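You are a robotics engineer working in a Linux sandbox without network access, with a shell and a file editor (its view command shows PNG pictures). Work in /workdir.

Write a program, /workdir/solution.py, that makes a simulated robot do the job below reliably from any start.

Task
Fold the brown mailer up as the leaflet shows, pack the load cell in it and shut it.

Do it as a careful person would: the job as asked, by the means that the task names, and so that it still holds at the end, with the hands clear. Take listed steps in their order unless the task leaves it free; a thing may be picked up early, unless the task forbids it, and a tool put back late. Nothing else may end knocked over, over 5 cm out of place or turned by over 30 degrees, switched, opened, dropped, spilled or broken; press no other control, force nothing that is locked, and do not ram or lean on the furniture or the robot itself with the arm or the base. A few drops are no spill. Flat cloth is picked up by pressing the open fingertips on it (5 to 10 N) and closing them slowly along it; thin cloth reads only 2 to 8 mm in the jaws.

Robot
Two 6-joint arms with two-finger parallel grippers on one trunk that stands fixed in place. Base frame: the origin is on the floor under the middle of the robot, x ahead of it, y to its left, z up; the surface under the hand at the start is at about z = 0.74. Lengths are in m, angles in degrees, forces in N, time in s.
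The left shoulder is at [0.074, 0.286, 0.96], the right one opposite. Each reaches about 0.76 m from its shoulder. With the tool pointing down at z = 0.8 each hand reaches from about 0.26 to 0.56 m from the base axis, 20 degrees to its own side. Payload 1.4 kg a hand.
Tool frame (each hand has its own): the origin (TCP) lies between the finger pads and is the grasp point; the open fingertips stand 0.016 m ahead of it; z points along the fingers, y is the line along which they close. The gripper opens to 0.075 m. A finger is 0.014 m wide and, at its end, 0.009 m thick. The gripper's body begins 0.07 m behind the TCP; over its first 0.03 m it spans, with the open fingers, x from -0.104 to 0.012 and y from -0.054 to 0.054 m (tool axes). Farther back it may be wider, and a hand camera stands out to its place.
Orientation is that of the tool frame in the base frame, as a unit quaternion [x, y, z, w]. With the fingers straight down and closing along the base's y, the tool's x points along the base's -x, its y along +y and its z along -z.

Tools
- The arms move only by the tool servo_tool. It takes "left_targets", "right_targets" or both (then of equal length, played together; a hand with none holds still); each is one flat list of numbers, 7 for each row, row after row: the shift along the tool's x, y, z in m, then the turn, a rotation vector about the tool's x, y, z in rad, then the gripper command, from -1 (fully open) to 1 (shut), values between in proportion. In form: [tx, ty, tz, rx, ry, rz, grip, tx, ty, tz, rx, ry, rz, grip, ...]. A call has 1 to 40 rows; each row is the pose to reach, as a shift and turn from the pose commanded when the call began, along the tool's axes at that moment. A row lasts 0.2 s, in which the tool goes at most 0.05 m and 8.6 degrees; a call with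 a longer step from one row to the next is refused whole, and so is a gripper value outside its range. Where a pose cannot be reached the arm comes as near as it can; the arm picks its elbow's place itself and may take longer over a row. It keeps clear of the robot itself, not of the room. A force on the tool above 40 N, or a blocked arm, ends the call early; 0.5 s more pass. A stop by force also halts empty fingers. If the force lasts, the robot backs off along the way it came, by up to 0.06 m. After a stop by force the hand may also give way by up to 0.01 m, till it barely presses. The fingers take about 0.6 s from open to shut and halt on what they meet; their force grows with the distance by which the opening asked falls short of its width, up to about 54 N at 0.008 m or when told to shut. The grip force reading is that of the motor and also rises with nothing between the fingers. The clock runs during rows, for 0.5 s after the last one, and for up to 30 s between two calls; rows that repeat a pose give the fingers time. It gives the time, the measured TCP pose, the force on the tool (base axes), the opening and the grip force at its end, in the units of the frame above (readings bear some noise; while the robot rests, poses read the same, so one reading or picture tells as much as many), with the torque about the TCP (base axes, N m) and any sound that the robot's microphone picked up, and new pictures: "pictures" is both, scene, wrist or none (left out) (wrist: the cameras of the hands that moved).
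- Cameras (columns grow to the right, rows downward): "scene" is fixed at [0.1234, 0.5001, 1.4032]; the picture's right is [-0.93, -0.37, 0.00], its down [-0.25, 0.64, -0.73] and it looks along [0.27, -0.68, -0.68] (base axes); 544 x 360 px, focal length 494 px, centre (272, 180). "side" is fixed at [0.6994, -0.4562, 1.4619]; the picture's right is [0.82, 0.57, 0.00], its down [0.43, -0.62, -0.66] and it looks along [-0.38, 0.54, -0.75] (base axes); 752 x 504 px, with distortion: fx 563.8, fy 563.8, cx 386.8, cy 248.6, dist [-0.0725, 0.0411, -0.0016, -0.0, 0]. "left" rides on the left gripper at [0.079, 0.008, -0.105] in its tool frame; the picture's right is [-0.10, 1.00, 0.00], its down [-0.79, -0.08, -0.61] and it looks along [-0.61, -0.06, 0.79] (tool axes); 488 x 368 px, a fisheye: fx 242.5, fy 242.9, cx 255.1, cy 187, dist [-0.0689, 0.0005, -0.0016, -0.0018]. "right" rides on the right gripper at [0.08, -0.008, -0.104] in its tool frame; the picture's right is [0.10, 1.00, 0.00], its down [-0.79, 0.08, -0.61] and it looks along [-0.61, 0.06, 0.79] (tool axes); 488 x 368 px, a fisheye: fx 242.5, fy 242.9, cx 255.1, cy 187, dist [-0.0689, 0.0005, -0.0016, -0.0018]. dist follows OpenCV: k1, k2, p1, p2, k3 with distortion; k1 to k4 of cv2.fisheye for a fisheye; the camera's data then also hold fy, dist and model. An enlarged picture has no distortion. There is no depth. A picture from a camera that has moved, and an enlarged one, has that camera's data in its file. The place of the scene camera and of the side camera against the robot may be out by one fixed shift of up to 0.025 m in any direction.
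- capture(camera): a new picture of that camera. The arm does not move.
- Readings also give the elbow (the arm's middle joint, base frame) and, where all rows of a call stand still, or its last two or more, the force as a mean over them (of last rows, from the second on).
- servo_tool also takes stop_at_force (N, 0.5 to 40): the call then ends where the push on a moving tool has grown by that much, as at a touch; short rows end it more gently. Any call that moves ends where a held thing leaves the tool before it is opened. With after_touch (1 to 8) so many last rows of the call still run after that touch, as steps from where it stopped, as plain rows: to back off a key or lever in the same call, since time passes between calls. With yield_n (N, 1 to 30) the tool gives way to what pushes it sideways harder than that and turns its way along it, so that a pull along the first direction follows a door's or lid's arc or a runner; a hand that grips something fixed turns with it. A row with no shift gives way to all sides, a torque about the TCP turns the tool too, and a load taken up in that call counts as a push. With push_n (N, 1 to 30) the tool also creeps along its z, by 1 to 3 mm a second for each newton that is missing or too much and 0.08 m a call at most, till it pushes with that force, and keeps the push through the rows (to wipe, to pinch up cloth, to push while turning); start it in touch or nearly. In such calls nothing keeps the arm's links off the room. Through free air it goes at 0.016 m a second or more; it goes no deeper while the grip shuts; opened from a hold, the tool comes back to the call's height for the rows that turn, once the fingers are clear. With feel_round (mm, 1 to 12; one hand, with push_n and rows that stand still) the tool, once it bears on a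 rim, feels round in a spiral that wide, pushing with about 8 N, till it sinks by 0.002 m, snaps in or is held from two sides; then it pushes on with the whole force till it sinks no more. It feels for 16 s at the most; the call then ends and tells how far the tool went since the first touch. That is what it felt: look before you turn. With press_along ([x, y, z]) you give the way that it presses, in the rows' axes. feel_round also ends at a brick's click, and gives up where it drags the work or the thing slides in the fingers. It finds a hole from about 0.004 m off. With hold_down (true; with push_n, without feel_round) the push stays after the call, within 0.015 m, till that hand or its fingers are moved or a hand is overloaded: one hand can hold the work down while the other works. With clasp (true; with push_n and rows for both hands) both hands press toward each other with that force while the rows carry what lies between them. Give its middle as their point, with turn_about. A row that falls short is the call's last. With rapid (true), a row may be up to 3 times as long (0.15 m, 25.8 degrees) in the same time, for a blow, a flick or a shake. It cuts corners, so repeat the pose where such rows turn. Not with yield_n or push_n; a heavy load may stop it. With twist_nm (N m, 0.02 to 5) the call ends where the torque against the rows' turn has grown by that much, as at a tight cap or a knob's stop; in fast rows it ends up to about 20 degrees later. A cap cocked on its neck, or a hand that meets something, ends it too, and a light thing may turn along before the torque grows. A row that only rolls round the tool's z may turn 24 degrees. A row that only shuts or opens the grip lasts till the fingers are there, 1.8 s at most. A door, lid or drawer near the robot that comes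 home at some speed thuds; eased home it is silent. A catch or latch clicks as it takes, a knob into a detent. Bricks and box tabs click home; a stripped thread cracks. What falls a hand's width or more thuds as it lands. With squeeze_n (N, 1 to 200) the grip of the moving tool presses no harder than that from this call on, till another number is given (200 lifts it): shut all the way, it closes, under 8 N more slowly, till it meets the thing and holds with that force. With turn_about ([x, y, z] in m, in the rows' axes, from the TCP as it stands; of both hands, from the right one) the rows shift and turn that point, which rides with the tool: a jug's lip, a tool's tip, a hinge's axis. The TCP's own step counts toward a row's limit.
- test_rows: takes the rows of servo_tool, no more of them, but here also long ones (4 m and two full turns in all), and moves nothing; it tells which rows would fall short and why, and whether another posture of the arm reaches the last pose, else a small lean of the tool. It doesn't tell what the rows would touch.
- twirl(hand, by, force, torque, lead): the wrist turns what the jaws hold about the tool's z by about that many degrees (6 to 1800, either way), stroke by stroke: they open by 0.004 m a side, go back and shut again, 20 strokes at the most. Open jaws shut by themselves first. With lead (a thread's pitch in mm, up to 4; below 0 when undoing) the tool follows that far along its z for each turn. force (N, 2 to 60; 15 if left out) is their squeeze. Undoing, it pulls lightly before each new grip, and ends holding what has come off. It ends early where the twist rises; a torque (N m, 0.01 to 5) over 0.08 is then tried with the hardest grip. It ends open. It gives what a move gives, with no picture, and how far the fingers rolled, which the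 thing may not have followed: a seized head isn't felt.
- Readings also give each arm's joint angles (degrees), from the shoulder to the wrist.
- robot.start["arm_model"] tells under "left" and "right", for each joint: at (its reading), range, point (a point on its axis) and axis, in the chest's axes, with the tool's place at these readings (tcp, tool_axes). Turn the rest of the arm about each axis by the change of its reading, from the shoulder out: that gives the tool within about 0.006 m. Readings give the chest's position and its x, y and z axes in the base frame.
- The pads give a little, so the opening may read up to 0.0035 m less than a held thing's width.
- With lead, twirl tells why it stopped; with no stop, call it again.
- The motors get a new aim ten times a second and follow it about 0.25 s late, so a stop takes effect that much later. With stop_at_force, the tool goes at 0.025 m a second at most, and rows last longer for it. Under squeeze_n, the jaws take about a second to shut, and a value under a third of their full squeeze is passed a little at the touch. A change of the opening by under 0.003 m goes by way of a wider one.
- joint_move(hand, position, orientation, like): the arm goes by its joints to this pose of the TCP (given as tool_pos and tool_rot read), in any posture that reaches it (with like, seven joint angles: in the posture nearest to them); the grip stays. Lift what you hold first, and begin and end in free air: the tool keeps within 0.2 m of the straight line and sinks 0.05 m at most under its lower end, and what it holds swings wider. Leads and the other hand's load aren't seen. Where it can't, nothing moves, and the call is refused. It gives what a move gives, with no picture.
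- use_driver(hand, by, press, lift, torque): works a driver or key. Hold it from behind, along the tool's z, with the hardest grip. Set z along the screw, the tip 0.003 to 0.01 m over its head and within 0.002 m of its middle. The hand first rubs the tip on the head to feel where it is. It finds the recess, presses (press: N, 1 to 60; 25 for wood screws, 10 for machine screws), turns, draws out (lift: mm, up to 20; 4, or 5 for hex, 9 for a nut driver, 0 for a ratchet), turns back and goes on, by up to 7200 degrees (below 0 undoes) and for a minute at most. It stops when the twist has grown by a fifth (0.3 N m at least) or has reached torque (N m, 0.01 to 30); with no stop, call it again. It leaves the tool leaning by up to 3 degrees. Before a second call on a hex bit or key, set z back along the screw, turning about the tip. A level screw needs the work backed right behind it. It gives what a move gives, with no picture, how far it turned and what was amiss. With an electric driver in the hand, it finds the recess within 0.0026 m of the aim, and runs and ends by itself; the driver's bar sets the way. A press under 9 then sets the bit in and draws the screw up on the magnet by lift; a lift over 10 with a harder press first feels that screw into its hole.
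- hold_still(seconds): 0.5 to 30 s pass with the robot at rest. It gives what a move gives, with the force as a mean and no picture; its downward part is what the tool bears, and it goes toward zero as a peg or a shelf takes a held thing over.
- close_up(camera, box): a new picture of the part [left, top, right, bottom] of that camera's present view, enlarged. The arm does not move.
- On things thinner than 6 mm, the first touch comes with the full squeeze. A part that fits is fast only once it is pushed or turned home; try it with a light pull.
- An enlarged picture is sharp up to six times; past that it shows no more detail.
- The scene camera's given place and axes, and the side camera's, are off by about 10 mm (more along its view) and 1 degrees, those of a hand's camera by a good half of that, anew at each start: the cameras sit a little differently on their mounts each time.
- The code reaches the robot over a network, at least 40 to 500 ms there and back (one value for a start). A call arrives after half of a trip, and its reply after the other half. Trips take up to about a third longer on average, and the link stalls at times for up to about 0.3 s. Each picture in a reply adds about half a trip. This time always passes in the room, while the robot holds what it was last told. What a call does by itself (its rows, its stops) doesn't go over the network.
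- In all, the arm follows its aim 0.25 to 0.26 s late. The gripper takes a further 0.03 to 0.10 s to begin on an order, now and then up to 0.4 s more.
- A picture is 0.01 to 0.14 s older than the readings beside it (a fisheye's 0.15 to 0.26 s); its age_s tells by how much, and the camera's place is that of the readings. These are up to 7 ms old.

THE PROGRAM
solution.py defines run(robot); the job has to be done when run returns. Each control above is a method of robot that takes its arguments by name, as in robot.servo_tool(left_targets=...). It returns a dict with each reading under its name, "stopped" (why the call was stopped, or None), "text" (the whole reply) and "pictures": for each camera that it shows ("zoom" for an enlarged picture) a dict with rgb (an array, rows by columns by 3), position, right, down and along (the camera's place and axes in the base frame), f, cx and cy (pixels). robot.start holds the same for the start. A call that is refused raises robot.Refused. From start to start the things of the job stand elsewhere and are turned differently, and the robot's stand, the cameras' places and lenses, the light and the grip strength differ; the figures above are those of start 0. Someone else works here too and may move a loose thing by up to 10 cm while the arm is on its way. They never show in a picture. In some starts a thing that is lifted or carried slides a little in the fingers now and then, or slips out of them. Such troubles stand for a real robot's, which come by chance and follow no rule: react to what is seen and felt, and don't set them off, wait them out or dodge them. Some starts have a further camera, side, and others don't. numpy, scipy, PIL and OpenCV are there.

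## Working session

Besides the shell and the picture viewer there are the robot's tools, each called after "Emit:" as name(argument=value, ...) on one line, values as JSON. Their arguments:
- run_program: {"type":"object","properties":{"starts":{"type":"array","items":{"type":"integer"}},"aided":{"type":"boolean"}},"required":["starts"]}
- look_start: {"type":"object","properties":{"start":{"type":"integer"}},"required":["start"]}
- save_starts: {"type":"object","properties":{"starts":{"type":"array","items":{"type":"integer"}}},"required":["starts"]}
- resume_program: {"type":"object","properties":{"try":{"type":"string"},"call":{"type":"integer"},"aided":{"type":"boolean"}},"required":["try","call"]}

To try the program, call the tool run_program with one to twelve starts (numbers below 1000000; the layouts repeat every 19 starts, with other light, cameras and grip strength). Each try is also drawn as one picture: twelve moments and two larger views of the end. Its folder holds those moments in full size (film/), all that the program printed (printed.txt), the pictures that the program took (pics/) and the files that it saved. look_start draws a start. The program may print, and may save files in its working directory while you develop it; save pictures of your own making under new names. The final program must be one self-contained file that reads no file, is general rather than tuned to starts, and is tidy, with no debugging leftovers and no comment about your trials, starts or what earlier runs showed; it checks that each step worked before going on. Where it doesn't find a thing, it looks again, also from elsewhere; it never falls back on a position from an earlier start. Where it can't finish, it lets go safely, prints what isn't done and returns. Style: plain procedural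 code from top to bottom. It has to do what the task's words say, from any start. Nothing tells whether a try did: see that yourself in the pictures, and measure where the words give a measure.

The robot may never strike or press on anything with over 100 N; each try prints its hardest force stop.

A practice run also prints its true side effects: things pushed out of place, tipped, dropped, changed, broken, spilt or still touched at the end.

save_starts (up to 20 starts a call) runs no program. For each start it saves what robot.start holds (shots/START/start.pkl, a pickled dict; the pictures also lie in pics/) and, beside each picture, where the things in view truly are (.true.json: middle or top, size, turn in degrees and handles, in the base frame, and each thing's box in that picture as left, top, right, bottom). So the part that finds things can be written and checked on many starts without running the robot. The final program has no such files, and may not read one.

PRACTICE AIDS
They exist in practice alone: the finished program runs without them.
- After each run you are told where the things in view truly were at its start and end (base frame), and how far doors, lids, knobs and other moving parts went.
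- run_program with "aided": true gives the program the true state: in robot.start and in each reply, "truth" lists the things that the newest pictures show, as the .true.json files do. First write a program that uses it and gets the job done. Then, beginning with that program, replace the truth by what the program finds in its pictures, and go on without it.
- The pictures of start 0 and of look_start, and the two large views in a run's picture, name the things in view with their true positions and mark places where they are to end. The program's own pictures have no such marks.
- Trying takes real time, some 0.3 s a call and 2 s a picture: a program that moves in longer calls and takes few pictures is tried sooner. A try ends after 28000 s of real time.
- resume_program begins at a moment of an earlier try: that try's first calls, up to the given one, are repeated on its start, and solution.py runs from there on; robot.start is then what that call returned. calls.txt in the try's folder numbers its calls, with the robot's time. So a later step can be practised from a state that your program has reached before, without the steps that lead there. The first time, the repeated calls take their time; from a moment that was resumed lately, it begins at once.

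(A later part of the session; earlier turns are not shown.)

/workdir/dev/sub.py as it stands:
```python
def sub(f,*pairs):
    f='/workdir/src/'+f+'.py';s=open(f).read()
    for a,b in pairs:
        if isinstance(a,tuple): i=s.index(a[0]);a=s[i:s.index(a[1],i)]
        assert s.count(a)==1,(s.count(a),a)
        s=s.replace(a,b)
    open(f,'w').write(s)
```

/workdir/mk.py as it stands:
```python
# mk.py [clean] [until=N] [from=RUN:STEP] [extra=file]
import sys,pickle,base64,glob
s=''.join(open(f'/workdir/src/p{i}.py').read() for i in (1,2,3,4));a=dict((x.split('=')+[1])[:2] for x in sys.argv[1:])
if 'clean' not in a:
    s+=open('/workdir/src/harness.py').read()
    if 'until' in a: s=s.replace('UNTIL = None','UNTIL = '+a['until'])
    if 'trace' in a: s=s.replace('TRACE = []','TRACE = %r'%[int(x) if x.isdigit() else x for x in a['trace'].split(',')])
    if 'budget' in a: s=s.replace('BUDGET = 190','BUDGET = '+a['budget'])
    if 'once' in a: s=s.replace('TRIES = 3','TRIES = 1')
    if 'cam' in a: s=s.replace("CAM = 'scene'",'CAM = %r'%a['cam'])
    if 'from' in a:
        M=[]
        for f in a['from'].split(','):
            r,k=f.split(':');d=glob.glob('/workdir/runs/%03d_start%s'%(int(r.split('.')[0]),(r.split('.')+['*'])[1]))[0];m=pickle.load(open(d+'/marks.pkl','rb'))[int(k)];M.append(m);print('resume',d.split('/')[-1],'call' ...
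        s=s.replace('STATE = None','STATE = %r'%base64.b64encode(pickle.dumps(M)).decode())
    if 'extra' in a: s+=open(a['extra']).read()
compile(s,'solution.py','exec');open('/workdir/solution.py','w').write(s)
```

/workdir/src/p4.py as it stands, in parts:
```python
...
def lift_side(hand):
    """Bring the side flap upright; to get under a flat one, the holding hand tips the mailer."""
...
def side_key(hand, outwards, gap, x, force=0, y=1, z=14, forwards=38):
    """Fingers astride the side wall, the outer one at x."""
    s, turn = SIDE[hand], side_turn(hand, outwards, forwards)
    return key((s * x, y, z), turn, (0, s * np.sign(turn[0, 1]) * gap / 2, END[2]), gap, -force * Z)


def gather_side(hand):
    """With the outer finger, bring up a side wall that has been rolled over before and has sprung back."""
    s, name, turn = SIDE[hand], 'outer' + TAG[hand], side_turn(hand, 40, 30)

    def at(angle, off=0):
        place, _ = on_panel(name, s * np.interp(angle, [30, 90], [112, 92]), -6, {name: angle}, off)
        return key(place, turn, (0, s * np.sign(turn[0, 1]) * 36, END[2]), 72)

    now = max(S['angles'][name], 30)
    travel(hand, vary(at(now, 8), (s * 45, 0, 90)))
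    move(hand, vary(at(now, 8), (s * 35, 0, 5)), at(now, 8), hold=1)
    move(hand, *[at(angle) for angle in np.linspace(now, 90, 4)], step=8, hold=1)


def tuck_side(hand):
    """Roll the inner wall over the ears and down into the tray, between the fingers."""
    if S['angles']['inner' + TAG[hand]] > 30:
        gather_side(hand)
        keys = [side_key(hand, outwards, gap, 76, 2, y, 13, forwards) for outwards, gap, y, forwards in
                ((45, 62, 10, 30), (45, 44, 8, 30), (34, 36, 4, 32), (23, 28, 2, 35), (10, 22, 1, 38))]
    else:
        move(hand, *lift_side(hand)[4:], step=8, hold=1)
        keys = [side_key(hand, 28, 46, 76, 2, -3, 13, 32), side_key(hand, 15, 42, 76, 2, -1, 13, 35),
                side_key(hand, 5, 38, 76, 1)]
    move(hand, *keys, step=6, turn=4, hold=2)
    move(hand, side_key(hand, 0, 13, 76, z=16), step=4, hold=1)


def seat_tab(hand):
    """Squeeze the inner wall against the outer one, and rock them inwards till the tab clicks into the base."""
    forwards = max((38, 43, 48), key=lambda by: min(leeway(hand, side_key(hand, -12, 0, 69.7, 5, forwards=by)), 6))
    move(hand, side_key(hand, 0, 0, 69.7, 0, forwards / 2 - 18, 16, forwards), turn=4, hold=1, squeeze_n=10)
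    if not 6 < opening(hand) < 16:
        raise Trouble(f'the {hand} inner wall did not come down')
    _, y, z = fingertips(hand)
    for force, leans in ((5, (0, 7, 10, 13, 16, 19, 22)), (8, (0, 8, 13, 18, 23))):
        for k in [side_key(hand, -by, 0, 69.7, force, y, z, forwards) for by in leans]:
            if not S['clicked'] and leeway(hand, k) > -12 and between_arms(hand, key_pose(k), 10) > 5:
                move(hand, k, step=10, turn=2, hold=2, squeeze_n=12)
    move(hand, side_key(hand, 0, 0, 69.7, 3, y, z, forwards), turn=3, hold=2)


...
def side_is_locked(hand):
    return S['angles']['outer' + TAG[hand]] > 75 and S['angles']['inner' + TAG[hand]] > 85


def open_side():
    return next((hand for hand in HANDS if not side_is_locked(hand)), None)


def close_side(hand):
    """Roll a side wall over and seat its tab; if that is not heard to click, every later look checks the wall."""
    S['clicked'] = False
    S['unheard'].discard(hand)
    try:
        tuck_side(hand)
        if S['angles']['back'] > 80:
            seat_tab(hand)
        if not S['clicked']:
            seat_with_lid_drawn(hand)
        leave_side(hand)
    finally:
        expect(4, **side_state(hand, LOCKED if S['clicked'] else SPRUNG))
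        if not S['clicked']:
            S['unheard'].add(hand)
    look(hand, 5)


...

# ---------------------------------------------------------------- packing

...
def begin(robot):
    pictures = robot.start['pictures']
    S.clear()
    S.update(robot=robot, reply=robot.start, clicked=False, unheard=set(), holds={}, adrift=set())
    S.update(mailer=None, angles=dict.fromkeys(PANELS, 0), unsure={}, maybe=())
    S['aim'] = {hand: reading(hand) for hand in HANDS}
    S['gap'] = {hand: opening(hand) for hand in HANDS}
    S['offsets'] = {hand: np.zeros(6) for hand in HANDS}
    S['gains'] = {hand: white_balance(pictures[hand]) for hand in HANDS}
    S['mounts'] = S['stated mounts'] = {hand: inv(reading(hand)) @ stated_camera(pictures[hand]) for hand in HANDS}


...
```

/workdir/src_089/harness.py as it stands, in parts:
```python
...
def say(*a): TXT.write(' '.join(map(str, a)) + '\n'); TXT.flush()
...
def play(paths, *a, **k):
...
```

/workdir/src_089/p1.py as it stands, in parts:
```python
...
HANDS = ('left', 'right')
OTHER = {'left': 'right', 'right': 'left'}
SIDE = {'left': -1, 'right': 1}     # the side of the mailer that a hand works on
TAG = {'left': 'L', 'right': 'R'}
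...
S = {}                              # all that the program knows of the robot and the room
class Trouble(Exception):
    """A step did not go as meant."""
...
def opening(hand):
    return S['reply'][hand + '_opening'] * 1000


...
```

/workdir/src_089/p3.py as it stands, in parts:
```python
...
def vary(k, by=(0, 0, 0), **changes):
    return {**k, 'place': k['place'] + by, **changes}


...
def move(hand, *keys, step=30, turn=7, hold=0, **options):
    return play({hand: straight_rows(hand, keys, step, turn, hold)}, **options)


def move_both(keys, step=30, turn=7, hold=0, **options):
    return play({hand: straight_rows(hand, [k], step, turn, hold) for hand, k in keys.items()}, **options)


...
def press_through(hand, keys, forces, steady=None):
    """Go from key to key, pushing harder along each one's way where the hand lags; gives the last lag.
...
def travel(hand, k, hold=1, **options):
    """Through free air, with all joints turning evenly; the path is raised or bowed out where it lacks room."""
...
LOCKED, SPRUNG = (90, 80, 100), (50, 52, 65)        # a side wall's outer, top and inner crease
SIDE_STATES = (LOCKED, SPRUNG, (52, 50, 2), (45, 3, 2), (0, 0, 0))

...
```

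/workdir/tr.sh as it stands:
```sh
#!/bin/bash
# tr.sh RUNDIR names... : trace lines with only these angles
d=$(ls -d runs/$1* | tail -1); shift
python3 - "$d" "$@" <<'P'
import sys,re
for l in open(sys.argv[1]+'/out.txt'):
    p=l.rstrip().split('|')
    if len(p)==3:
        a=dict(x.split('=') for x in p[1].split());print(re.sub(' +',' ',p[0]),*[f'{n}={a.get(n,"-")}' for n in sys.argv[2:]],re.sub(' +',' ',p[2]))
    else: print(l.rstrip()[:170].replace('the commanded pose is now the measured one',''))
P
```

```bash
cd /workdir; python3 - <<'E'
exec(open('dev/sub.py').read())
sub('p4',
(("def gather_side(hand):","def seat_tab(hand):"),
'''def gather_side(hand):
    """Take a side wall that has been rolled over before between the fingers, and stand it up."""
    s = SIDE[hand]
    keys = [vary(side_key(hand, outwards, gap, x, 0, 1, z, forwards), way=-s * X) for x, z, outwards, gap, forwards in
            ((128, 24, 45, 44, 30), (103, 32, 45, 40, 30), (89, 42, 24, 36, 34), (75, 42, 4, 34, 38))]
    if S['angles']['outer' + TAG[hand]] > 75:
        travel(hand, vary(keys[-1], (s * 30, -5, 90)))
        move(hand, vary(keys[-1], (s * 8, 0, 25)), vary(keys[-1], s * 8 * X), keys[-1], step=10, hold=1)
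    else:
        travel(hand, vary(keys[0], (s * 45, 0, 90)))
        move(hand, vary(keys[0], (s * 25, 0, 15)), keys[0], hold=1)
        press_through(hand, keys[1:], (1.5, 3, 4, 5), S['holds'][OTHER[hand]])


def tuck_side(hand):
    """Roll the inner wall over the ears and down into the tray, between the fingers."""
    if max(S['angles'][name + TAG[hand]] for name in ('top', 'inner')) > 30:
        gather_side(hand)
        keys = [vary(side_key(hand, 0, gap, 75, z=z), push=np.array([-SIDE[hand] * inwards, 0, -3]))
                for gap, z, inwards in ((32, 30, 2), (26, 20, 1))]
    else:
        move(hand, *lift_side(hand)[4:], step=8, hold=1)
        keys = [side_key(hand, 28, 46, 76, 2, -3, 13, 32), side_key(hand, 15, 42, 76, 2, -1, 13, 35),
                side_key(hand, 5, 38, 76, 1)]
    move(hand, *keys, step=6, turn=4, hold=2)
    move_both({hand: side_key(hand, 0, 13, 76, z=16), OTHER[hand]: S['holds'][OTHER[hand]]}, step=4, hold=1)
    if opening(hand) > 20:
        raise Trouble(f'the {hand} inner wall did not come down')


'''),
("""    return next((hand for hand in HANDS if not side_is_locked(hand)), None)
""","""    \"\"\"The first side wall that has sprung open, or whose tab has not clicked and is worth another try.\"\"\"
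    return next((hand for hand in HANDS if not side_is_locked(hand) or S['unheard'].get(hand, 3) < 3), None)
"""),
("    S['unheard'].discard(hand)\n","    misses = S['unheard'].pop(hand, 0)\n"),
("            S['unheard'].add(hand)\n","            S['unheard'][hand] = misses + 1\n"),
("unheard=set()","unheard={}"),
)
sub('p3',("SIDE_STATES = (LOCKED, SPRUNG, (52, 50, 2),","SIDE_STATES = (LOCKED, SPRUNG, (50, 17, 72), (52, 50, 2),"))
E
cat > dev/x_both.py <<'E'

_seat, _drawn, _flap, VAR = seat_tab, seat_with_lid_drawn, fold_flap, {'left': 1, 'right': 1, 'lid': 1}
def seat_tab(hand):
    if not VAR[hand]: _seat(hand)
def seat_with_lid_drawn(hand):
    if VAR[hand]:
        VAR[hand] = 0; say('   (forced miss)'); return
    _drawn(hand)
_tuck = tuck_flap_in
def tuck_flap_in():
    if VAR['lid']:
        VAR['lid'] = 0; say('   (forced wide vee)'); play({'left': [(S['aim']['left'], 37)] * 3})
    _tuck()
_run = run
def run(robot):
    VAR.update(left=1, right=1, lid=1); _run(robot)
E
python3 - <<'E'
import re
s=open('/workdir/src/p4.py').read()
print(s[s.index('def open_side'):s.index('# ---------------------------------------------------------------- packing')])
E
cat dev/dry2.py | head -60; python3 mk.py trace=tuck_side,gather_side,tuck_flap_in budget=330 extra=dev/x_both.py
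```

```text
def open_side():
    """The first side wall that has sprung open, or whose tab has not clicked and is worth another try."""
    return next((hand for hand in HANDS if not side_is_locked(hand) or S['unheard'].get(hand, 3) < 3), None)


def close_side(hand):
    """Roll a side wall over and seat its tab; if that is not heard to click, every later look checks the wall."""
    S['clicked'] = False
    misses = S['unheard'].pop(hand, 0)
    try:
        tuck_side(hand)
        if S['angles']['back'] > 80:
            seat_tab(hand)
        if not S['clicked']:
            seat_with_lid_drawn(hand)
        leave_side(hand)
    finally:
        expect(4, **side_state(hand, LOCKED if S['clicked'] else SPRUNG))
        if not S['clicked']:
            S['unheard'][hand] = misses + 1
    look(hand, 5)


def close_sides():
    """Lock the left side wall, then the right one, and either again if it is found sprung open."""
    for _ in range(8):
        hand = open_side()
        if hand:
            hold_front(OTHER[hand], -83 if side_is_locked(OTHER[hand]) else -80)
            look(hand, 5)
            if hand == open_side():
                close_side(hand)
        if not open_side():
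            for hand in HANDS:
                let_go(hand)
            park('left')
            look('right')
        if not open_side():
            S['unheard'].clear()
            return
    raise Trouble(f'the {open_side()} inner wall does not lock')



import sys,time,traceback
for f in 'p1 p2 p3 p4'.split(): exec(compile(open(f'/workdir/src/{f}.py').read(),f,'exec'))
np.set_printoptions(suppress=True,linewidth=200,precision=0)
L={0:(294,-34,-102,368,-214,0,0),1:(427,62,29,379,-207,100,50),2:(384,-75,-61,345,-251,50,0),3:(433,135,-142,408,-113,50,100),4:(444,128,168,586,2,100,100),5:(508,215,-124,585,-58,150,200),6:(283,232,-118,393,-57,0,150),7:(331,88,-96,330,-127,0,150),8:(351,118,-61,596,8,100,100),9:(247,26,-53,415,-170,0,0),10:(400,43,-73,547,-141,50,100),11:(316,95,161,406,-132,0,50),12:(390,60,-1,379,-176,100,50),13:(402,144,158,577,-107,100,150),14:(245,207,-67,437,-1,0,200),15:(331,99,-65,564,11,50,150),16:(356,103,-56,463,-94,50,100),17:(491,187,132,590,-86,100,200),18:(419,126,-120,665,-32,150,150)}
FAR={0:616,1:616,2:648,3:620,4:748,5:764,6:572,7:596,8:660,9:556,10:656,11:564,12:644,13:692,14:532,15:644,16:564,17:668,18:756}
def arm_balls(h,T):
    q=inverse(h,T)[0];R=rz(SIDE[h]*q[0]);p=shoulder(h)+R@[20,0,0];P=[]
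    for a,link in zip(q[1:4],LINKS): R=R@ry(a);p=p+R@link;P.append(p)
    return np.array([*np.linspace(P[0],P[1],7),P[2]+R@[-65,0,0],P[2]+R@[-50,0,-45]])
def dense(T,gap):
    c=hand_corners(T,gap);return ((c[:,:,None]+c[:,None])/2)[:,np.triu_indices(8)[0],np.triu_indices(8)[1]].reshape(-1,3)
class Fake:
    class Refused(Exception): pass
    def __init__(s,lay):
        s.T={h:pose([280,-SIDE[h]*200,970],lean(180,0,0)) for h in HANDS};s.g={h:75 for h in HANDS};s.lay=lay;s.worst={};s.n=0;s.rows=0
    def r(s):
        r={'stopped':None,'clock':0,'pictures':{h:None for h in HANDS}}
        for h in HANDS:
            r[h+'_tool_pos']=s.T[h][:3,3]/1000;r[h+'_tool_rot']=Rotation.from_matrix(s.T[h][:3,:3]).as_quat();r[h+'_opening']=s.g[h]/1000
            if s.g[h]<.1:
                st=s.stack();r[h+'_opening']=(52 if 'carry_cell' in st else 9 if 'seat_tab' in st else 5 if 'fold_wing' in st else 2)/1000
        if 'seat_tab' in s.stack(): r['heard']='click'
        return r
    def stack(s): return [f.name for f in traceback.extract_stack() if f.filename in('p3','p4') and f.name not in('play','move','move_both','attempt','<lambda>')]
    def rec(s,n,v,h):
        if v<s.worst.get(n,(1e9,))[0]: s.worst[n]=(v,h[0]+':'+'/'.join(s.stack()[-3:])+':'+str([f.lineno for f in traceback.extract_stack() if f.filename=='p4'][-1:]))
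    def servo_tool(s,**k):
        rows={h:np.reshape(k[h+'_targets'],(-1,7)) for h in HANDS if h+'_targets' in k};A=dict(s.T);dx,dy=s.lay[5:];s.n+=1
        for i in range(len(list(rows.values())[0])):
            s.rows+=1
            for h,R in rows.items():
                T=A[h]@pose(R[i,:3]*1000,spin(np.degrees(R[i,3:6])));D=inv(s.T[h])@T
                assert norm(D[:3,3])<49.9 and norm(spin_of(D[:3,:3]))<8.55,(D,s.stack())
                same=np.allclose(T,s.T[h]);s.T[h]=T;s.g[h]=37.5*(1-R[i,6])
                if same: continue
                P=dense(T,s.g[h]);B=arm_balls(h,T);o=OTHER[h];OB=arm_balls(o,s.T[o])
                s.rec('reach',inverse(h,T)[1],h)
                s.rec('deck',min(box_distance(P,*DECK),box_distance(B,*DECK)-42),h)
                neck=np.array([[385+dx,-477+dy,822],[415+dx,-337+dy,748]]),np.array([[30,30,83],[24,24,8]])
                s.rec('neck',min(box_distance(P,*neck),box_distance(B,*neck)-42),h)
                s.rec('leaflet',(S['area']['far']+.3*(P[:,2]-740)-P[:,0]).min(),h)
                s.rec('hands',min(box_distance(apply(inv(s.T[o]),P),*hand_boxes(s.g[o])),box_distance(apply(inv(T),dense(s.T[o],s.g[o])),*hand_boxes(s.g[h])),box_distance(apply(inv(s.T[o]),B),*hand_boxes(75))-42,box_distance(apply(inv(T),OB),*hand_boxes(75))-42,norm(B[:,None]-OB,axis=2).min()-84),h)
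                st=s.stack()
                if 'carry_cell' not in st and 'cell' in S: s.rec('cell',box_distance(P,np.array([[*S['cell'],758]]),np.array([[26,26,18]])) if 'shut_lid' not in st and 'square_front' not in st else 99,h)
                if (st[-1]=='travel' or st[-1]=='carry_cell' and T[2,3]>790) and S['mailer'] is not None:
                    C=place_points(placed_panels(S['mailer'],S['angles']),COARSE_RIM[0],COARSE_RIM[2]);s.rec('card',box_distance(apply(inv(T),C),*hand_boxes(s.g[h])),h)
        return s.r()
    def capture(s,**k): return s.r()
    def hold_still(s,**k): return s.r()
    def joint_move(s,hand,position,orientation): s.T[hand]=pose(np.array(position)*1000,Rotation.from_quat(orientation).as_matrix());return s.r()
make_view=lambda h,p:{'hand':h}
def rough_fit(v,f,a,*_):
    a=dict(a)
    if 30<a['front']<40: a['front']=36
    if a['back']==85: a['back']=92
    return a['outerL']+a['outerR'],f,a
fine_fit=lambda v,f,a,*_,**k:(f,a,1)
find_disc=lambda *a:(S['cell'],1)
find_blank=lambda v:(S['mailer'],1)
camera_pose=lambda v:np.eye(4)
```

Emit:
run_program(starts=[49,51,53], aided=true)

```text
start 49: the program ran to its end; ended at 1657 s after 720 calls; force stops 0; side effects: none; picture: runs/090_start49/film.png
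truly, at the start (base frame, m): brown mailer middle [0.316, 0.095, 0.741], turned 161.0 degrees; load cell middle [0.406, -0.132, 0.758], turned 93.0 degrees; brown mailer inside top [0.315, 0.091, 0.743], turned 161.0 degrees; brown mailer left lid wing middle [0.347, -0.059, 0.741], turned to 0.0 degrees (shut 90.0, open 0.0); brown mailer tuck flap middle [0.251, -0.093, 0.741], turned to -0.0 degrees (shut 90.0, open 0.0); brown mailer lid middle [0.272, -0.033, 0.741], turned to -0.0 degrees (shut 90.0, open 0.0); brown mailer front wall middle [0.338, 0.159, 0.741], turned to 0.0 degrees (shut 90.0, open 0.0); brown mailer right front ear middle [0.254, 0.187, 0.741], turned to -0.0 degrees (shut 90.0, open 0.0); brown mailer left back ear middle [0.378, 0.003, 0.741], turned to 0.0 degrees (shut 90.0, open 0.0); brown mailer back wall middle [0.294, 0.03, 0.741], turned to -0.0 degrees (shut 90.0, open 0.0); brown mailer left front ear middle [0.421, 0.129, 0.741], turned to -0.0 degrees (shut 90.0, open 0.0); brown mailer right lid wing middle [0.197, -0.008, 0.741], turned to 0.0 degrees (shut 90.0, open 0.0); brown mailer right outer wall middle [0.223, 0.127, 0.741], turned to -0.0 degrees (shut 90.0, open 0.0); brown mailer right wall top middle [0.197, 0.136, 0.741], turned to -0.0 degrees (shut 90.0, open 0.0); brown mailer left outer wall middle [0.409, 0.063, 0.741], turned to -0.0 degrees (shut 90.0, open 0.0); brown mailer right back ear middle [0.21, 0.06, 0.741], turned to 0.0 degrees (shut 90.0, open 0.0)
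truly, at the end (base frame, m): brown mailer middle [0.486, 0.062, 0.741], turned -91.0 degrees; load cell middle [0.482, 0.077, 0.761], turned 51.0 degrees; brown mailer inside top [0.49, 0.062, 0.743], turned -91.0 degrees; brown mailer tuck flap middle [0.454, 0.062, 0.851], turned to -2.3 degrees (shut 90.0, open 0.0); brown mailer lid middle [0.505, 0.061, 0.814], turned to 66.0 degrees (shut 90.0, open 0.0); brown mailer left lid wing middle [0.495, 0.121, 0.8], turned to 97.1 degrees (shut 90.0, open 0.0); brown mailer left wall top middle [0.487, 0.132, 0.791], turned to 79.1 degrees (shut 90.0, open 0.0); brown mailer left inner wall middle [0.487, 0.128, 0.768], turned to 99.9 degrees (shut 90.0, open 0.0); brown mailer left outer wall middle [0.487, 0.135, 0.766], turned to 89.3 degrees (shut 90.0, open 0.0); brown mailer left back ear middle [0.517, 0.131, 0.767], turned to 89.2 degrees (shut 90.0, open 0.0); brown mailer left front ear middle [0.456, 0.132, 0.768], turned to 89.2 degrees (shut 90.0, open 0.0); brown mailer right lid wing middle [0.494, 0.003, 0.8], turned to 103.3 degrees (shut 90.0, open 0.0); brown mailer back wall middle [0.535, 0.061, 0.766], turned to 78.9 degrees (shut 90.0, open 0.0); brown mailer front wall middle [0.437, 0.062, 0.765], turned to 77.5 degrees (shut 90.0, open 0.0); red cable nut middle [0.385, -0.427, 0.897], turned -90.0 degrees; brown mailer right wall top middle [0.485, -0.009, 0.791], turned to 80.2 degrees (shut 90.0, open 0.0)
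truly, parts that move: brown mailer left lid wing turns from 90 (shut) to 0 (open) degrees: 0 at the start, 0 to 172 on the way, 97.1 at the end; brown mailer tuck flap turns from 90 (shut) to 0 (open) degrees: -0 at the start, -36.7 to 118.3 on the way, -2.3 at the end; brown mailer lid turns from 90 (shut) to 0 (open) degrees: -0 at the start, -2.2 to 107.7 on the way, 66 at the end; brown mailer front wall turns from 90 (shut) to 0 (open) degrees: 0 at the start, 0 to 106.9 on the way, 77.5 at the end; brown mailer right front ear turns from 90 (shut) to 0 (open) degrees: -0 at the start, -0 to 138.3 on the way, 89.1 at the end; brown mailer left back ear turns from 90 (shut) to 0 (open) degrees: 0 at the start, -0.8 to 154.2 on the way, 89.2 at the end; brown mailer back wall turns from 90 (shut) to 0 (open) degrees: -0 at the start, -0 to 134.9 on the way, 78.9 at the end; brown mailer left front ear turns from 90 (shut) to 0 (open) degrees: -0 at the start, -0 to 137.9 on the way, 89.2 at the end

start 51: the program ran to its end; ended at 1067 s after 521 calls; force stops 3, the hardest at 40 N; side effects: none; picture: runs/090_start51/film.png
truly, at the start (base frame, m): brown mailer middle [0.402, 0.144, 0.741], turned 158.0 degrees; load cell middle [0.577, -0.107, 0.758], turned 45.0 degrees; brown mailer inside top [0.401, 0.141, 0.743], turned 158.0 degrees; red cable nut middle [0.485, -0.327, 0.897], turned -90.0 degrees; cable bushing middle [0.485, -0.327, 0.881], turned -90.0 degrees; blue head plate middle [0.485, -0.327, 0.869], turned -90.0 degrees; rubber middle [0.485, -0.327, 0.855], turned -90.0 degrees; neck disc middle [0.485, -0.327, 0.842], turned -90.0 degrees; rubber middle [0.485, -0.327, 0.83], turned -90.0 degrees; neck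 disc middle [0.485, -0.327, 0.817], turned -90.0 degrees; rubber middle [0.485, -0.327, 0.805], turned -90.0 degrees; neck disc middle [0.485, -0.327, 0.792], turned -90.0 degrees; rubber middle [0.485, -0.327, 0.78], turned -90.0 degrees; scrap tray middle [0.525, -0.472, 0.752], turned -90.0 degrees; brown mailer right wall top middle [0.285, 0.192, 0.741], turned to -0.0 degrees (shut 90.0, open 0.0); brown mailer right inner wall middle [0.26, 0.202, 0.741], turned to -0.0 degrees (shut 90.0, open 0.0)
truly, at the end (base frame, m): brown mailer middle [0.432, 0.167, 0.741], turned -91.0 degrees; load cell middle [0.436, 0.173, 0.761], turned 65.0 degrees; brown mailer inside top [0.436, 0.167, 0.743], turned -91.0 degrees; red cable nut middle [0.485, -0.327, 0.897], turned -90.0 degrees; cable bushing middle [0.485, -0.327, 0.881], turned -90.0 degrees; blue head plate middle [0.485, -0.327, 0.869], turned -90.0 degrees; rubber middle [0.485, -0.327, 0.855], turned -90.0 degrees; neck disc middle [0.485, -0.327, 0.842], turned -90.0 degrees; rubber middle [0.485, -0.327, 0.83], turned -90.0 degrees; neck disc middle [0.485, -0.327, 0.817], turned -90.0 degrees; brown mailer left wall top middle [0.433, 0.237, 0.791], turned to 79.5 degrees (shut 90.0, open 0.0); rubber middle [0.485, -0.327, 0.805], turned -90.0 degrees; brown mailer left front ear middle [0.408, 0.237, 0.765], turned to 89.3 degrees (shut 90.0, open 0.0); neck disc middle [0.485, -0.327, 0.792], turned -90.0 degrees; brown mailer left outer wall middle [0.433, 0.24, 0.766], turned to 89.5 degrees (shut 90.0, open 0.0); brown mailer left inner wall middle [0.433, 0.233, 0.768], turned to 99.5 degrees (shut 90.0, open 0.0)
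truly, parts that move: brown mailer right wall top turns from 90 (shut) to 0 (open) degrees: -0 at the start, -0.1 to 97.8 on the way, 79.9 at the end; brown mailer right inner wall turns from 90 (shut) to 0 (open) degrees: -0 at the start, -0 to 104.4 on the way, 99.1 at the end; brown mailer right front ear turns from 90 (shut) to 0 (open) degrees: -0 at the start, -0 to 137.7 on the way, 89.3 at the end; brown mailer right outer wall turns from 90 (shut) to 0 (open) degrees: -0 at the start, -0 to 90.5 on the way, 89.5 at the end; brown mailer back wall turns from 90 (shut) to 0 (open) degrees: -0 at the start, -0 to 136.1 on the way, 91.5 at the end; brown mailer front wall turns from 90 (shut) to 0 (open) degrees: 0 at the start, 0 to 116.3 on the way, 88.9 at the end; brown mailer left outer wall turns from 90 (shut) to 0 (open) degrees: -0 at the start, -0 to 90.6 on the way, 89.5 at the end; brown mailer left back ear turns from 90 (shut) to 0 (open) degrees: 0 at the start, -2.1 to 157.3 on the way, 89.3 at the end

start 53: the program ran to its end; ended at 1013 s after 474 calls; force stops 0; side effects: none; picture: runs/090_start53/film.png
truly, at the start (base frame, m): brown mailer middle [0.331, 0.099, 0.741], turned -65.0 degrees; load cell middle [0.564, 0.011, 0.758], turned -112.0 degrees; brown mailer inside top [0.335, 0.101, 0.743], turned -65.0 degrees; red cable nut middle [0.435, -0.327, 0.897], turned -90.0 degrees; cable bushing middle [0.435, -0.327, 0.881], turned -90.0 degrees; blue head plate middle [0.435, -0.327, 0.869], turned -90.0 degrees; rubber middle [0.435, -0.327, 0.855], turned -90.0 degrees; neck disc middle [0.435, -0.327, 0.842], turned -90.0 degrees; rubber middle [0.435, -0.327, 0.83], turned -90.0 degrees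; neck disc middle [0.435, -0.327, 0.817], turned -90.0 degrees; brown mailer left back ear middle [0.355, 0.208, 0.741], turned to 0.0 degrees (shut 90.0, open 0.0); rubber middle [0.435, -0.327, 0.805], turned -90.0 degrees; brown mailer left outer wall middle [0.29, 0.188, 0.741], turned to -0.0 degrees (shut 90.0, open 0.0); brown mailer left wall top middle [0.278, 0.214, 0.741], turned to -0.0 degrees (shut 90.0, open 0.0); neck disc middle [0.435, -0.327, 0.792], turned -90.0 degrees; brown mailer left inner wall middle [0.267, 0.238, 0.741], turned to -0.0 degrees (shut 90.0, open 0.0)
truly, at the end (base frame, m): brown mailer middle [0.453, 0.149, 0.741], turned -91.0 degrees; load cell middle [0.462, 0.154, 0.761], turned -109.0 degrees; brown mailer inside top [0.457, 0.149, 0.743], turned -91.0 degrees; red cable nut middle [0.435, -0.327, 0.897], turned -90.0 degrees; cable bushing middle [0.435, -0.327, 0.881], turned -90.0 degrees; blue head plate middle [0.435, -0.327, 0.869], turned -90.0 degrees; rubber middle [0.435, -0.327, 0.855], turned -90.0 degrees; neck disc middle [0.435, -0.327, 0.842], turned -90.0 degrees; rubber middle [0.435, -0.327, 0.83], turned -90.0 degrees; neck disc middle [0.435, -0.327, 0.817], turned -90.0 degrees; rubber middle [0.435, -0.327, 0.805], turned -90.0 degrees; neck disc middle [0.435, -0.327, 0.792], turned -90.0 degrees; rubber middle [0.435, -0.327, 0.78], turned -90.0 degrees; brown mailer left wall top middle [0.454, 0.219, 0.791], turned to 80.4 degrees (shut 90.0, open 0.0); brown mailer left front ear middle [0.428, 0.219, 0.765], turned to 89.3 degrees (shut 90.0, open 0.0); brown mailer left outer wall middle [0.454, 0.222, 0.766], turned to 89.5 degrees (shut 90.0, open 0.0)
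truly, parts that move: brown mailer left back ear turns from 90 (shut) to 0 (open) degrees: 0 at the start, -3.9 to 158.8 on the way, 89.3 at the end; brown mailer left outer wall turns from 90 (shut) to 0 (open) degrees: -0 at the start, -0 to 90.6 on the way, 89.5 at the end; brown mailer left wall top turns from 90 (shut) to 0 (open) degrees: -0 at the start, -0 to 97.2 on the way, 80.4 at the end; brown mailer left inner wall turns from 90 (shut) to 0 (open) degrees: -0 at the start, -0 to 108.4 on the way, 98.6 at the end; brown mailer back wall turns from 90 (shut) to 0 (open) degrees: -0 at the start, -0 to 137.4 on the way, 91.5 at the end; brown mailer left lid wing turns from 90 (shut) to 0 (open) degrees: 0 at the start, -0.5 to 172 on the way, 96.8 at the end; brown mailer lid turns from 90 (shut) to 0 (open) degrees: -0 at the start, -2.6 to 91.7 on the way, 91.7 at the end; brown mailer left front ear turns from 90 (shut) to 0 (open) degrees: -0 at the start, -0 to 136.6 on the way, 89.3 at the end
```

```bash
cd /workdir; for s in 49 51 53; do echo "#### $s"; ./tr.sh 090_start$s outerL topL innerL outerR topR innerR | grep -v "head pan" | sed -n '/roll the side/,/== 10/p' | grep -vE "tuck_side:.* g(0|2)\.[0-9] " | cut -c1-170 | sed 's/outer/o/g;s/inner/i/g;s/top/t/g' | head -34 ; done
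```

```text
#### 49
== 9 roll the side walls over call 223 t 528.6
  227 look r [428  66 -90] [19.2 -4.3 -1.8] front=92/89 back=66/67 q 0.70 0.96
  237 look l [429  67 -89] [16.8 -3.8 -1. ] front=90/90 back=69/67 q 0.88
 250 tuck_side:1613 l[-63 4 24] g49.7  oL=89 tL=96 iL=21 oR=40 tR=- iR=-  [414 72 742] -88.0 0
 252 tuck_side:1616 l[-58 -3 17] g37.5  oL=89 tL=96 iL=45 oR=40 tR=- iR=-  [414 72 741] -88.0 0
  ! 253 ['tuck_side'] stped stped in row 4 (left hand): the held thing left the tool; 
   (forced miss)
  262 look l [433  68 -89] [16.7 -3.5 -1.1] front=90/88 back=69/67 oL=50/50 tL=50/55 iL=62/58 q 0.88 0.72 0.89 0.87 0.86 0.87 0.65
  264 look l [433  70 -89] [17.3 -2.1 -1. ] front=90/88 back=70/67 q 0.89 0.70 0.90 0.87 0.85 0.75 0.68
 267 gather_side:1602 l[-113 -7 38] g44.0  oL=50 tL=54 iL=58 oR=40 tR=- iR=-  [416 72 741] -88.0 0
 269 gather_side:1603 l[-86 -9 43] g39.6 r[ 34 -48 38] g2.3  oL=55 tL=55 iL=58 oR=40 tR=- iR=-  [416 72 741] -88.0 0
 271 gather_side:1603 l[-68 -5 46] g36.3 r[ 34 -48 38] g2.3  oL=76 tL=55 iL=58 oR=40 tR=- iR=-  [416 72 741] -88.0 0
 273 gather_side:1603 l[-56 1 45] g34.6 r[ 34 -48 38] g2.3  oL=90 tL=55 iL=58 oR=40 tR=- iR=-  [416 72 741] -88.0 0
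 275 tuck_side:1616 l[-62 -3 16] g26.1  oL=89 tL=76 iL=80 oR=40 tR=- iR=-  [416 72 741] -88.0 0
  ! 276 ['tuck_side'] stped stped in row 5 (left hand): the held thing left the tool; 
  286 look r [435  68 -91] [18.1 -4.9 -1.7] front=73/73 back=70/67 oL=88/89 tL=82/71 iL=102/104 q 0.94
  ! 296 ['seat_tab'] heard click
  307 look l [434  71 -89] [17.9 -2.4 -0.9] front=57/56 back=86/-99 oL=92/89 tL=80/80 iL=100/100 q 0.79 0.90
  310 look l [434  70 -89] [17.6 -3.1 -1.5] front=56/56 back=87/87 q 0.86
  318 look r [439  68 -91] [17.6 -4.3 -1.8] front=90/89 back=87/87 q 0.96
 325 tuck_side:1613 r[63 4 22] g49.6  oL=90 tL=80 iL=99 oR=89 tR=99 iR=24  [421 72 741] -89.0 0
 327 tuck_side:1616 r[61 -2 15] g37.7  oL=90 tL=80 iL=99 oR=89 tR=98 iR=49  [421 72 741] -89.0 0
  ! 328 ['tuck_side'] stped stped in row 4 (right hand): the held thing left the tool; 
 332 tuck_side:1617 r[69 -1 16] g13.5 l[-33 -47 40] g1.9  oL=90 tL=80 iL=99 oR=89 tR=72 iR=102  [422 73 741] -89.0 0
   (forced miss)
  337 look r [439  68 -90] [18.  -4.8 -1.3] front=90/89 back=87/87 oR=51/-99 tR=52/-99 iR=65/57 q 0.95 0.78 0.96 0.94 0.93 0.82 0.75
  339 look r [439  68 -90] [18.3 -4.9 -1.4] front=91/89 back=87/86 q 0.95 0.86 0.95 0.94 0.93 0.82 0.76
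 342 gather_side:1602 r[113 -9 38] g43.9  oL=90 tL=80 iL=99 oR=50 tR=56 iR=57  [421 73 741] -89.0 0
 344 gather_side:1603 r[87 -7 49] g40.9 l[-32 -48 40] g1.9  oL=90 tL=80 iL=99 oR=57 tR=56 iR=57  [421 73 742] -89.0 0
 346 gather_side:1603 r[69 -6 46] g37.1 l[-32 -48 40] g1.9  oL=90 tL=80 iL=99 oR=76 tR=57 iR=58  [421 73 741] -89.0 0
 348 gather_side:1603 r[58 0 46] g34.0 l[-32 -48 40] g1.9  oL=90 tL=80 iL=99 oR=90 tR=57 iR=57  [421 73 741] -89.0 0
 350 tuck_side:1616 r[64 -2 17] g26.0  oL=90 tL=80 iL=99 oR=88 tR=80 iR=79  [421 73 741] -89.0 0
  ! 351 ['tuck_side'] stped stped in row 5 (right hand): the held thing left the tool; 
 355 tuck_side:1617 r[70 0 17] g12.8 l[-33 -47 40] g1.9  oL=90 tL=80 iL=99 oR=90 tR=70 iR=104  [422 74 741] -89.0 0
#### 51
== 9 roll the side walls over call 253 t 527.8
  255 look r [421 182 -88] [0.7 9.5 0.5] front=89/89 back=69/69 q 0.94
  265 look l [422 181 -88] [0.7 7.3 1.1] front=88/89 back=70/69 q 0.94
 278 tuck_side:1613 l[-61 5 27] g49.6  oL=89 tL=95 iL=21 oR=40 tR=3 iR=-  [423 172 741] -89.0 0
 280 tuck_side:1616 l[-56 -5 14] g38.5  oL=88 tL=94 iL=48 oR=40 tR=3 iR=-  [423 172 741] -89.0 0
  ! 281 ['tuck_side'] stped stped in row 5 (left hand): the held thing left the tool; 
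   (forced miss)
  290 look l [422 180 -88] [-1.2  7.3  0.8] front=88/90 back=71/68 oL=51/-99 tL=51/54 iL=65/59 q 0.96 0.86 0.96 0.93 0.94 0.79 0.75
  292 look l [422 181 -88] [-1.   7.7  1. ] front=88/90 back=71/68 q 0.95 0.84 0.95 0.94 0.93 0.76 0.75
 295 gather_side:1602 l[-112 -6 42] g43.7  oL=50 tL=54 iL=59 oR=40 tR=3 iR=-  [423 173 741] -89.0 0
 297 gather_side:1603 l[-85 -10 45] g39.8 r[ 30 -45 37] g2.4  oL=57 tL=54 iL=59 oR=40 tR=3 iR=-  [423 173 741] -89.0 0
 299 gather_side:1603 l[-68 -7 46] g36.6 r[ 30 -45 37] g2.4  oL=77 tL=54 iL=60 oR=40 tR=3 iR=-  [423 173 741] -89.0 0
 301 gather_side:1603 l[-57 -2 43] g34.5 r[ 30 -45 37] g2.4  oL=90 tL=58 iL=62 oR=40 tR=3 iR=-  [423 173 741] -89.0 0
 303 tuck_side:1616 l[-63 -5 15] g23.7  oL=90 tL=76 iL=84 oR=40 tR=3 iR=-  [423 173 741] -89.0 0
  311 look r [427 182 -89] [ 2.9  8.6 -0.1] front=61/61 back=69/68 oL=86/89 tL=82/71 iL=102/103 q 0.97
  ! 316 ['seat_with_lid_drawn'] stped stped in row 13 (left hand): the held thing left the tool; 
  ! 323 ['seat_tab'] heard click
  332 look l [422 180 -88] [-1.2  7.5  1.3] front=61/-99 back=87/-99 oL=88/89 tL=75/79 iL=96/100 q 0.96
  335 look l [422 180 -88] [-0.7  7.8  1.3] front=60/60 back=87/86 q 0.93
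  343 look r [434 182 -88] [-1.3 10.6  1.6] front=88/87 back=86/86 q 0.99
 350 tuck_side:1613 r[64 4 20] g49.7  oL=90 tL=79 iL=100 oR=88 tR=98 iR=29  [434 172 741] -89.0 0
 352 tuck_side:1616 r[58 -3 14] g37.5  oL=90 tL=79 iL=100 oR=88 tR=97 iR=47  [434 172 741] -89.0 0
   (forced miss)
  359 look r [433 182 -88] [-0.9 10.2  0.9] front=87/87 back=87/86 oR=50/-99 tR=47/-99 iR=60/51 q 0.96 0.87 0.97 0.99 0.97 0.71 0.73
  361 look r [433 182 -88] [-1.   9.9  1. ] front=87/87 back=86/86 q 0.99 0.88 0.98 0.97 0.97 0.71 0.75
 364 gather_side:1602 r[112 -8 38] g44.1  oL=90 tL=79 iL=100 oR=50 tR=50 iR=51  [434 172 741] -89.0 0
 366 gather_side:1603 r[84 -6 51] g39.8 l[-29 -49 40] g2.1  oL=90 tL=79 iL=100 oR=60 tR=54 iR=51  [434 172 741] -89.0 0
 368 gather_side:1603 r[68 -3 52] g36.7 l[-29 -49 40] g2.1  oL=90 tL=79 iL=100 oR=78 tR=56 iR=51  [434 172 741] -89.0 0
 370 gather_side:1603 r[58 1 46] g34.6 l[-29 -49 40] g2.1  oL=90 tL=79 iL=100 oR=90 tR=60 iR=54  [434 172 741] -89.0 0
 372 tuck_side:1616 r[63 -4 13] g23.6  oL=90 tL=79 iL=100 oR=90 tR=84 iR=78  [434 173 741] -89.0 0
  ! 373 ['tuck_side'] stped stped in row 5 (right hand): the held thing left the tool; 
  387 look l [432 182 -88] [0.4 8.  1. ] front=86/87 back=86/86 oR=91/90 tR=80/78 iR=100/101 q 0.94
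  ! 393 ['seat_tab'] heard click
  402 look r [434 181 -88] [1.  8.5 1. ] front=88/-99 back=87/-99 oR=91/90 tR=80/80 iR=100/99 q 0.95
#### 53
== 9 roll the side walls over call 204 t 466.4
  206 look r [439 180 -90] [-8.6 14.   2.2] front=89/88 back=66/65 q 0.93
  216 look l [442 179 -90] [-7.5 12.4  1.4] front=87/89 back=66/65 q 0.85
 229 tuck_side:1613 l[-61 5 25] g49.9  oL=89 tL=97 iL=26 oR=39 tR=6 iR=-  [453 165 741] -92.0 0
 231 tuck_side:1616 l[-57 -4 12] g38.5  oL=88 tL=96 iL=49 oR=39 tR=6 iR=-  [452 166 742] -92.0 0
  ! 232 ['tuck_side'] stped stped in row 5 (left hand): the held thing left the tool; 
   (forced miss)
  241 look l [444 177 -90] [-7.9 10.8  1.9] front=88/89 back=64/66 oL=89/90 tL=83/70 iL=107/107 q 0.89 0.91 0.88 0.88 0.88 0.84 0.73
  243 look l [444 176 -90] [-9.1 10.5  2. ] front=88/89 back=64/66 q 0.60 0.77 0.90 0.88 0.89 0.76 0.68
 246 gather_side:1602 l[-113 -4 41] g44.0  oL=51 tL=54 iL=63 oR=39 tR=6 iR=-  [453 166 741] -92.0 0
 248 gather_side:1603 l[-84 -10 44] g40.7 r[ 28 -47 38] g2.4  oL=56 tL=55 iL=63 oR=39 tR=6 iR=-  [453 166 741] -92.0 0
 250 gather_side:1603 l[-69 -7 46] g36.1 r[ 28 -47 38] g2.4  oL=77 tL=55 iL=63 oR=39 tR=6 iR=-  [452 166 742] -92.0 0
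 252 gather_side:1603 l[-59 -2 41] g33.7 r[ 28 -47 38] g2.4  oL=90 tL=58 iL=66 oR=39 tR=6 iR=-  [453 166 742] -92.0 0
 254 tuck_side:1616 l[-63 -3 18] g26.4  oL=90 tL=75 iL=82 oR=39 tR=6 iR=-  [453 166 741] -92.0 0
  ! 255 ['tuck_side'] stped stped in row 6 (left hand): the held thing left the tool; 
  265 look r [446 177 -90] [-8.2 13.2  1.5] front=61/59 back=64/66 oL=90/89 tL=83/71 iL=104/105 q 0.94
  ! 274 ['seat_tab'] heard click
  283 look l [444 172 -90] [-8.5 11.   2.1] front=60/-99 back=86/-99 oL=89/89 tL=80/81 iL=100/98 q 0.82
  286 look l [443 172 -90] [-8.7 11.   2.2] front=61/58 back=85/86 q 0.84
  294 look r [455 173 -90] [-10.4  13.5   1.8] front=88/87 back=84/86 q 0.95
 301 tuck_side:1613 r[66 3 17] g50.1  oL=89 tL=80 iL=99 oR=88 tR=96 iR=37  [465 160 741] -92.0 0
 303 tuck_side:1616 r[58 -4 15] g37.4  oL=89 tL=80 iL=99 oR=88 tR=98 iR=46  [465 160 741] -92.0 0
  ! 304 ['tuck_side'] stped stped in row 4 (right hand): the held thing left the tool; 
   (forced miss)
  313 look r [455 175 -90] [-9.8 14.2  1.7] front=87/87 back=86/86 oR=93/-99 tR=84/70 iR=104/106 q 0.86 0.97 0.88 0.87 0.86 0.80 0.78
  315 look r [454 175 -90] [-10.6  14.2   1.7] front=88/87 back=86/86 q 0.58 0.89 0.98 0.98 0.94 0.84 0.76
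 318 gather_side:1602 r[114 -9 39] g44.2  oL=89 tL=80 iL=99 oR=50 tR=54 iR=63  [465 161 741] -92.0 0
 320 gather_side:1603 r[84 -5 52] g39.8 l[-28 -48 41] g2.4  oL=89 tL=80 iL=99 oR=60 tR=54 iR=63  [465 161 741] -92.0 0
 322 gather_side:1603 r[67 -3 54] g36.4 l[-28 -48 41] g2.4  oL=89 tL=80 iL=99 oR=79 tR=55 iR=63  [465 161 741] -92.0 0
 324 gather_side:1603 r[58 1 46] g34.8 l[-28 -48 41] g2.4  oL=89 tL=80 iL=99 oR=90 tR=55 iR=63  [465 161 741] -92.0 0
 326 tuck_side:1616 r[64 -4 13] g25.9  oL=89 tL=80 iL=99 oR=89 tR=76 iR=84  [464 162 741] -92.0 0
  338 look l [455 176 -91] [-7.5 11.2  1.8] front=86/87 back=85/86 oR=90/90 tR=80/76 iR=100/103 q 0.96
  ! 346 ['seat_tab'] heard click
  355 look r [449 176 -89] [-8.8 11.9  1.4] front=88/-99 back=86/-99 oR=95/90 tR=80/79 iR=100/100 q 0.94
```

```bash
cd /workdir; for s in 49 51 53; do echo "#### $s"; ./tr.sh 090_start$s flap back lid front | grep -v "head pan" | sed -n '/shut the lid/,$p' | head -42 | cut -c1-170; done
```

```text
#### 49
== 11 shut the lid call 389 t 894.0
  392 look l [438  71 -90] [15.8 -3.3 -0.6] front=86/89 back=88/86 q 0.92
  399 look r [439  70 -91] [17.  -4.3 -1.6] front=86/89 back=88/86 q 0.93
  419 look l [435  70 -91] [16.8 -3.1 -0.8] front=84/88 back=87/86 lid=-2/-1 wingR=170/172 q 0.91
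  440 look l [434  73 -91] [17.7 -1.9 -0.1] front=86/88 back=88/85 wingL=97/97 q 0.97
  443 look l [440  69 -96] [18.2 -3.1 -0.4] front=85/88 back=92/92 lid=23/24 q 0.93
   (forced wide vee)
 464 tuck_flap_in:2179 l[ 10 2 105] g40.1  flap=118 back=92 lid=8 front=88  [411 68 741] -94.0 0
 466 tuck_flap_in:1931 l[ 14 -23 71] g40.1  flap=118 back=92 lid=51 front=88  [415 66 741] -93.0 0
 468 tuck_flap_in:1934 l[12 -4 98] g40.1  flap=118 back=92 lid=20 front=88  [415 66 741] -94.0 0
 470 tuck_flap_in:1931 l[ 14 -23 72] g40.0  flap=118 back=92 lid=50 front=88  [415 66 741] -94.0 0
 472 tuck_flap_in:1934 l[11 -2 98] g40.0  flap=118 back=92 lid=20 front=88  [417 65 741] -94.0 0
 474 tuck_flap_in:1936 l[ 13 -9 122] g59.9  flap=68 back=92 lid=21 front=88  [416 66 741] -94.0 0
>> 474 Trying to shut the lid: the tuck flap catches on the front wall.
  483 look l [433  65 -95] [17.3 -0.8 -0.7] front=87/88 back=92/92 lid=23/21 flap=67/68 wingR=99/103 q 0.75 0.90
  486 look l [432  65 -95] [16.  -1.2 -1. ] front=87/88 back=93/92 q 0.82
  491 look r [434  59 -95] [18.2 -6.8 -1.3] front=87/88 back=93/92 q 0.95
  503 look l [432  62 -96] [17.8 -2.9 -0.4] front=85/-99 back=85/82 lid=8/12 wingR=170/172 q 0.92
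  506 look l [432  64 -99] [17.4  1.  -1.5] front=82/87 back=86/82 lid=31/36 q 0.87
  ! 514 ['fold_flap'] stopped stopped in row 2 (left hand): the held thing left the tool; 
 525 tuck_flap_in:1931 l[ 10 -29 62] g23.3  flap=64 back=- lid=82 front=87  [427 61 741] -99.0 0
 527 tuck_flap_in:1944 l[ 7 -46 64] g59.9  flap=56 back=- lid=82 front=87  [426 61 741] -99.0 0
  538 look l [ 456   58 -101] [16.3 -1.4 -1.7] front=78/78 back=92/91 lid=56/56 flap=-5/-5 wingR=97/103 q 0.92 0.94 0.97
>> 538 Trying to shut the lid: the lid does not stay shut.
  545 look l [ 457   58 -100] [17.3 -0.7 -1.4] front=77/78 back=93/91 q 0.96
  548 look l [ 458   60 -100] [18.1  1.1 -1.2] front=76/78 back=93/91 q 0.97
  553 look r [ 457   52 -100] [17.2 -7.  -1.5] front=78/78 back=92/91 q 0.99
  568 look l [ 507   40 -108] [ 69.  -18.3  -1.1] front=74/78 back=84/90 lid=3/78 wingR=170/172 q 0.41 0.48 0.04 0.43 0.26 0.68
>> 575 Trying to shut the lid: the mailer cannot be made out.
  586 look l [482  62 -90] [18.  -2.9 -0.9] front=79/78 back=88/86 lid=43/46 wingR=112/104 q 0.82
  591 look r [482  58 -90] [17.7 -6.8 -0.7] front=78/78 back=86/86 outerL=74/89 q 0.94
  604 look l [481  62 -90] [17.  -3.6 -0.8] front=79/-99 back=81/79 lid=11/15 wingR=170/172 q 0.86
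  607 look l [484  65 -92] [18.8 -1.9 -0.8] front=78/78 back=85/79 lid=33/41 q 0.86
 628 tuck_flap_in:1931 l[ 6 -33 58] g26.5  flap=47 back=- lid=87 front=78  [486 70 741] -89.0 0
 630 tuck_flap_in:1944 l[ 6 -51 62] g60.2  flap=41 back=- lid=88 front=78  [498 71 741] -87.0 0
  645 look l [530  66 -89] [18.4 -3.2  0.1] front=77/78 back=88/82 lid=49/56 flap=51/39 wingR=96/103 q 0.68 0.69 0.61 0.71 0.71 0.56 0.56 0.55 0.56 0.62 0.55 0.24
>> 645 Trying to shut the lid: the lid does not stay shut.
  656 look l [531  66 -90] [19.  -2.6 -0.8] front=76/78 back=86/82 q 0.76 0.61 0.62
  663 look l [532  67 -90] [19.5 -2.4 -0.7] front=75/78 back=86/82 q 0.76 0.63 0.56 0.54
  668 look r [529  60 -90] [17.4 -8.7 -0.9] front=78/78 back=84/82 q 0.88
  680 look l [530  65 -90] [18.2 -4.3 -0.8] front=78/-99 back=86/79 lid=-2/12 flap=47/13 wingR=170/172 q 0.80
  687 look l [537  66 -91] [23.4 -4.1 -0.7] front=79/78 back=85/78 lid=21/44 flap=44/12 q 0.70 0.62 0.78
#### 51
== 11 shut the lid call 423 t 884.0
  426 look l [433 182 -88] [-0.2  8.6  1.1] front=86/87 back=89/88 q 0.97
  433 look r [433 183 -88] [0.1 9.5 1. ] front=87/87 back=88/87 q 0.94
  454 look l [429 179 -89] [0.3 8.2 1.1] front=86/87 back=88/87 lid=-3/-2 wingR=171/172 q 0.97
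  475 look l [425 181 -89] [0.4 8.2 1. ] front=85/87 back=86/86 wingL=96/99 q 0.98
  478 look l [427 177 -92] [1.5 8.7 1.1] front=85/87 back=93/92 lid=24/25 q 0.92
   (forced wide vee)
 499 tuck_flap_in:2179 l[ 11 -3 107] g36.9  flap=107 back=92 lid=24 front=86  [425 167 741] -94.0 0
 501 tuck_flap_in:1931 l[ 12 -30 60] g36.9  flap=100 back=92 lid=71 front=85  [430 166 741] -91.0 0
 503 tuck_flap_in:1944 l[ 8 -41 68] g60.5  flap=95 back=92 lid=72 front=80  [430 166 741] -91.0 0
  514 look l [432 175 -90] [0.5 7.9 1. ] front=87/89 back=92/92 lid=86/92 flap=97/88 wingR=97/103 q 0.96 0.99 0.84
== 12 square the front wall call 514 t 1049.1
  516 look l [432 175 -90] [0.2 8.3 1.1] front=87/89 back=92/92 q 0.97
DONE t 1067.3
#### 53
== 11 shut the lid call 376 t 826.3
  379 look l [450 173 -88] [-6.8 11.3  1.9] front=86/87 back=87/87 q 0.94
  386 look r [448 175 -88] [-9.9 13.2  1.8] front=87/87 back=87/87 q 0.96
  406 look l [443 170 -89] [-7.6 11.6  1.7] front=86/86 back=86/86 lid=-3/-2 wingR=170/172 q 0.94
  428 look l [441 171 -89] [-7.3 12.2  1.7] front=85/86 back=85/85 wingL=96/97 q 0.95
  431 look l [441 161 -92] [-6.  10.4  1.9] front=85/86 back=92/92 lid=22/24 q 0.91
   (forced wide vee)
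 452 tuck_flap_in:2179 l[ 8 -3 108] g37.4  flap=107 back=92 lid=23 front=86  [446 150 741] -95.0 0
 454 tuck_flap_in:1931 l[ 11 -31 63] g36.9  flap=100 back=92 lid=69 front=84  [452 149 741] -92.0 0
 456 tuck_flap_in:1944 l[ 10 -40 69] g60.3  flap=95 back=92 lid=71 front=79  [452 149 741] -92.0 0
  467 look l [446 161 -89] [-7.1 11.9  1.6] front=84/89 back=92/92 lid=96/92 flap=79/88 wingR=97/103 q 0.97 0.92 0.85
== 12 square the front wall call 467 t 995.1
  469 look l [446 161 -89] [-7.5 12.4  1.6] front=86/89 back=92/92 q 0.99
DONE t 1012.6
```

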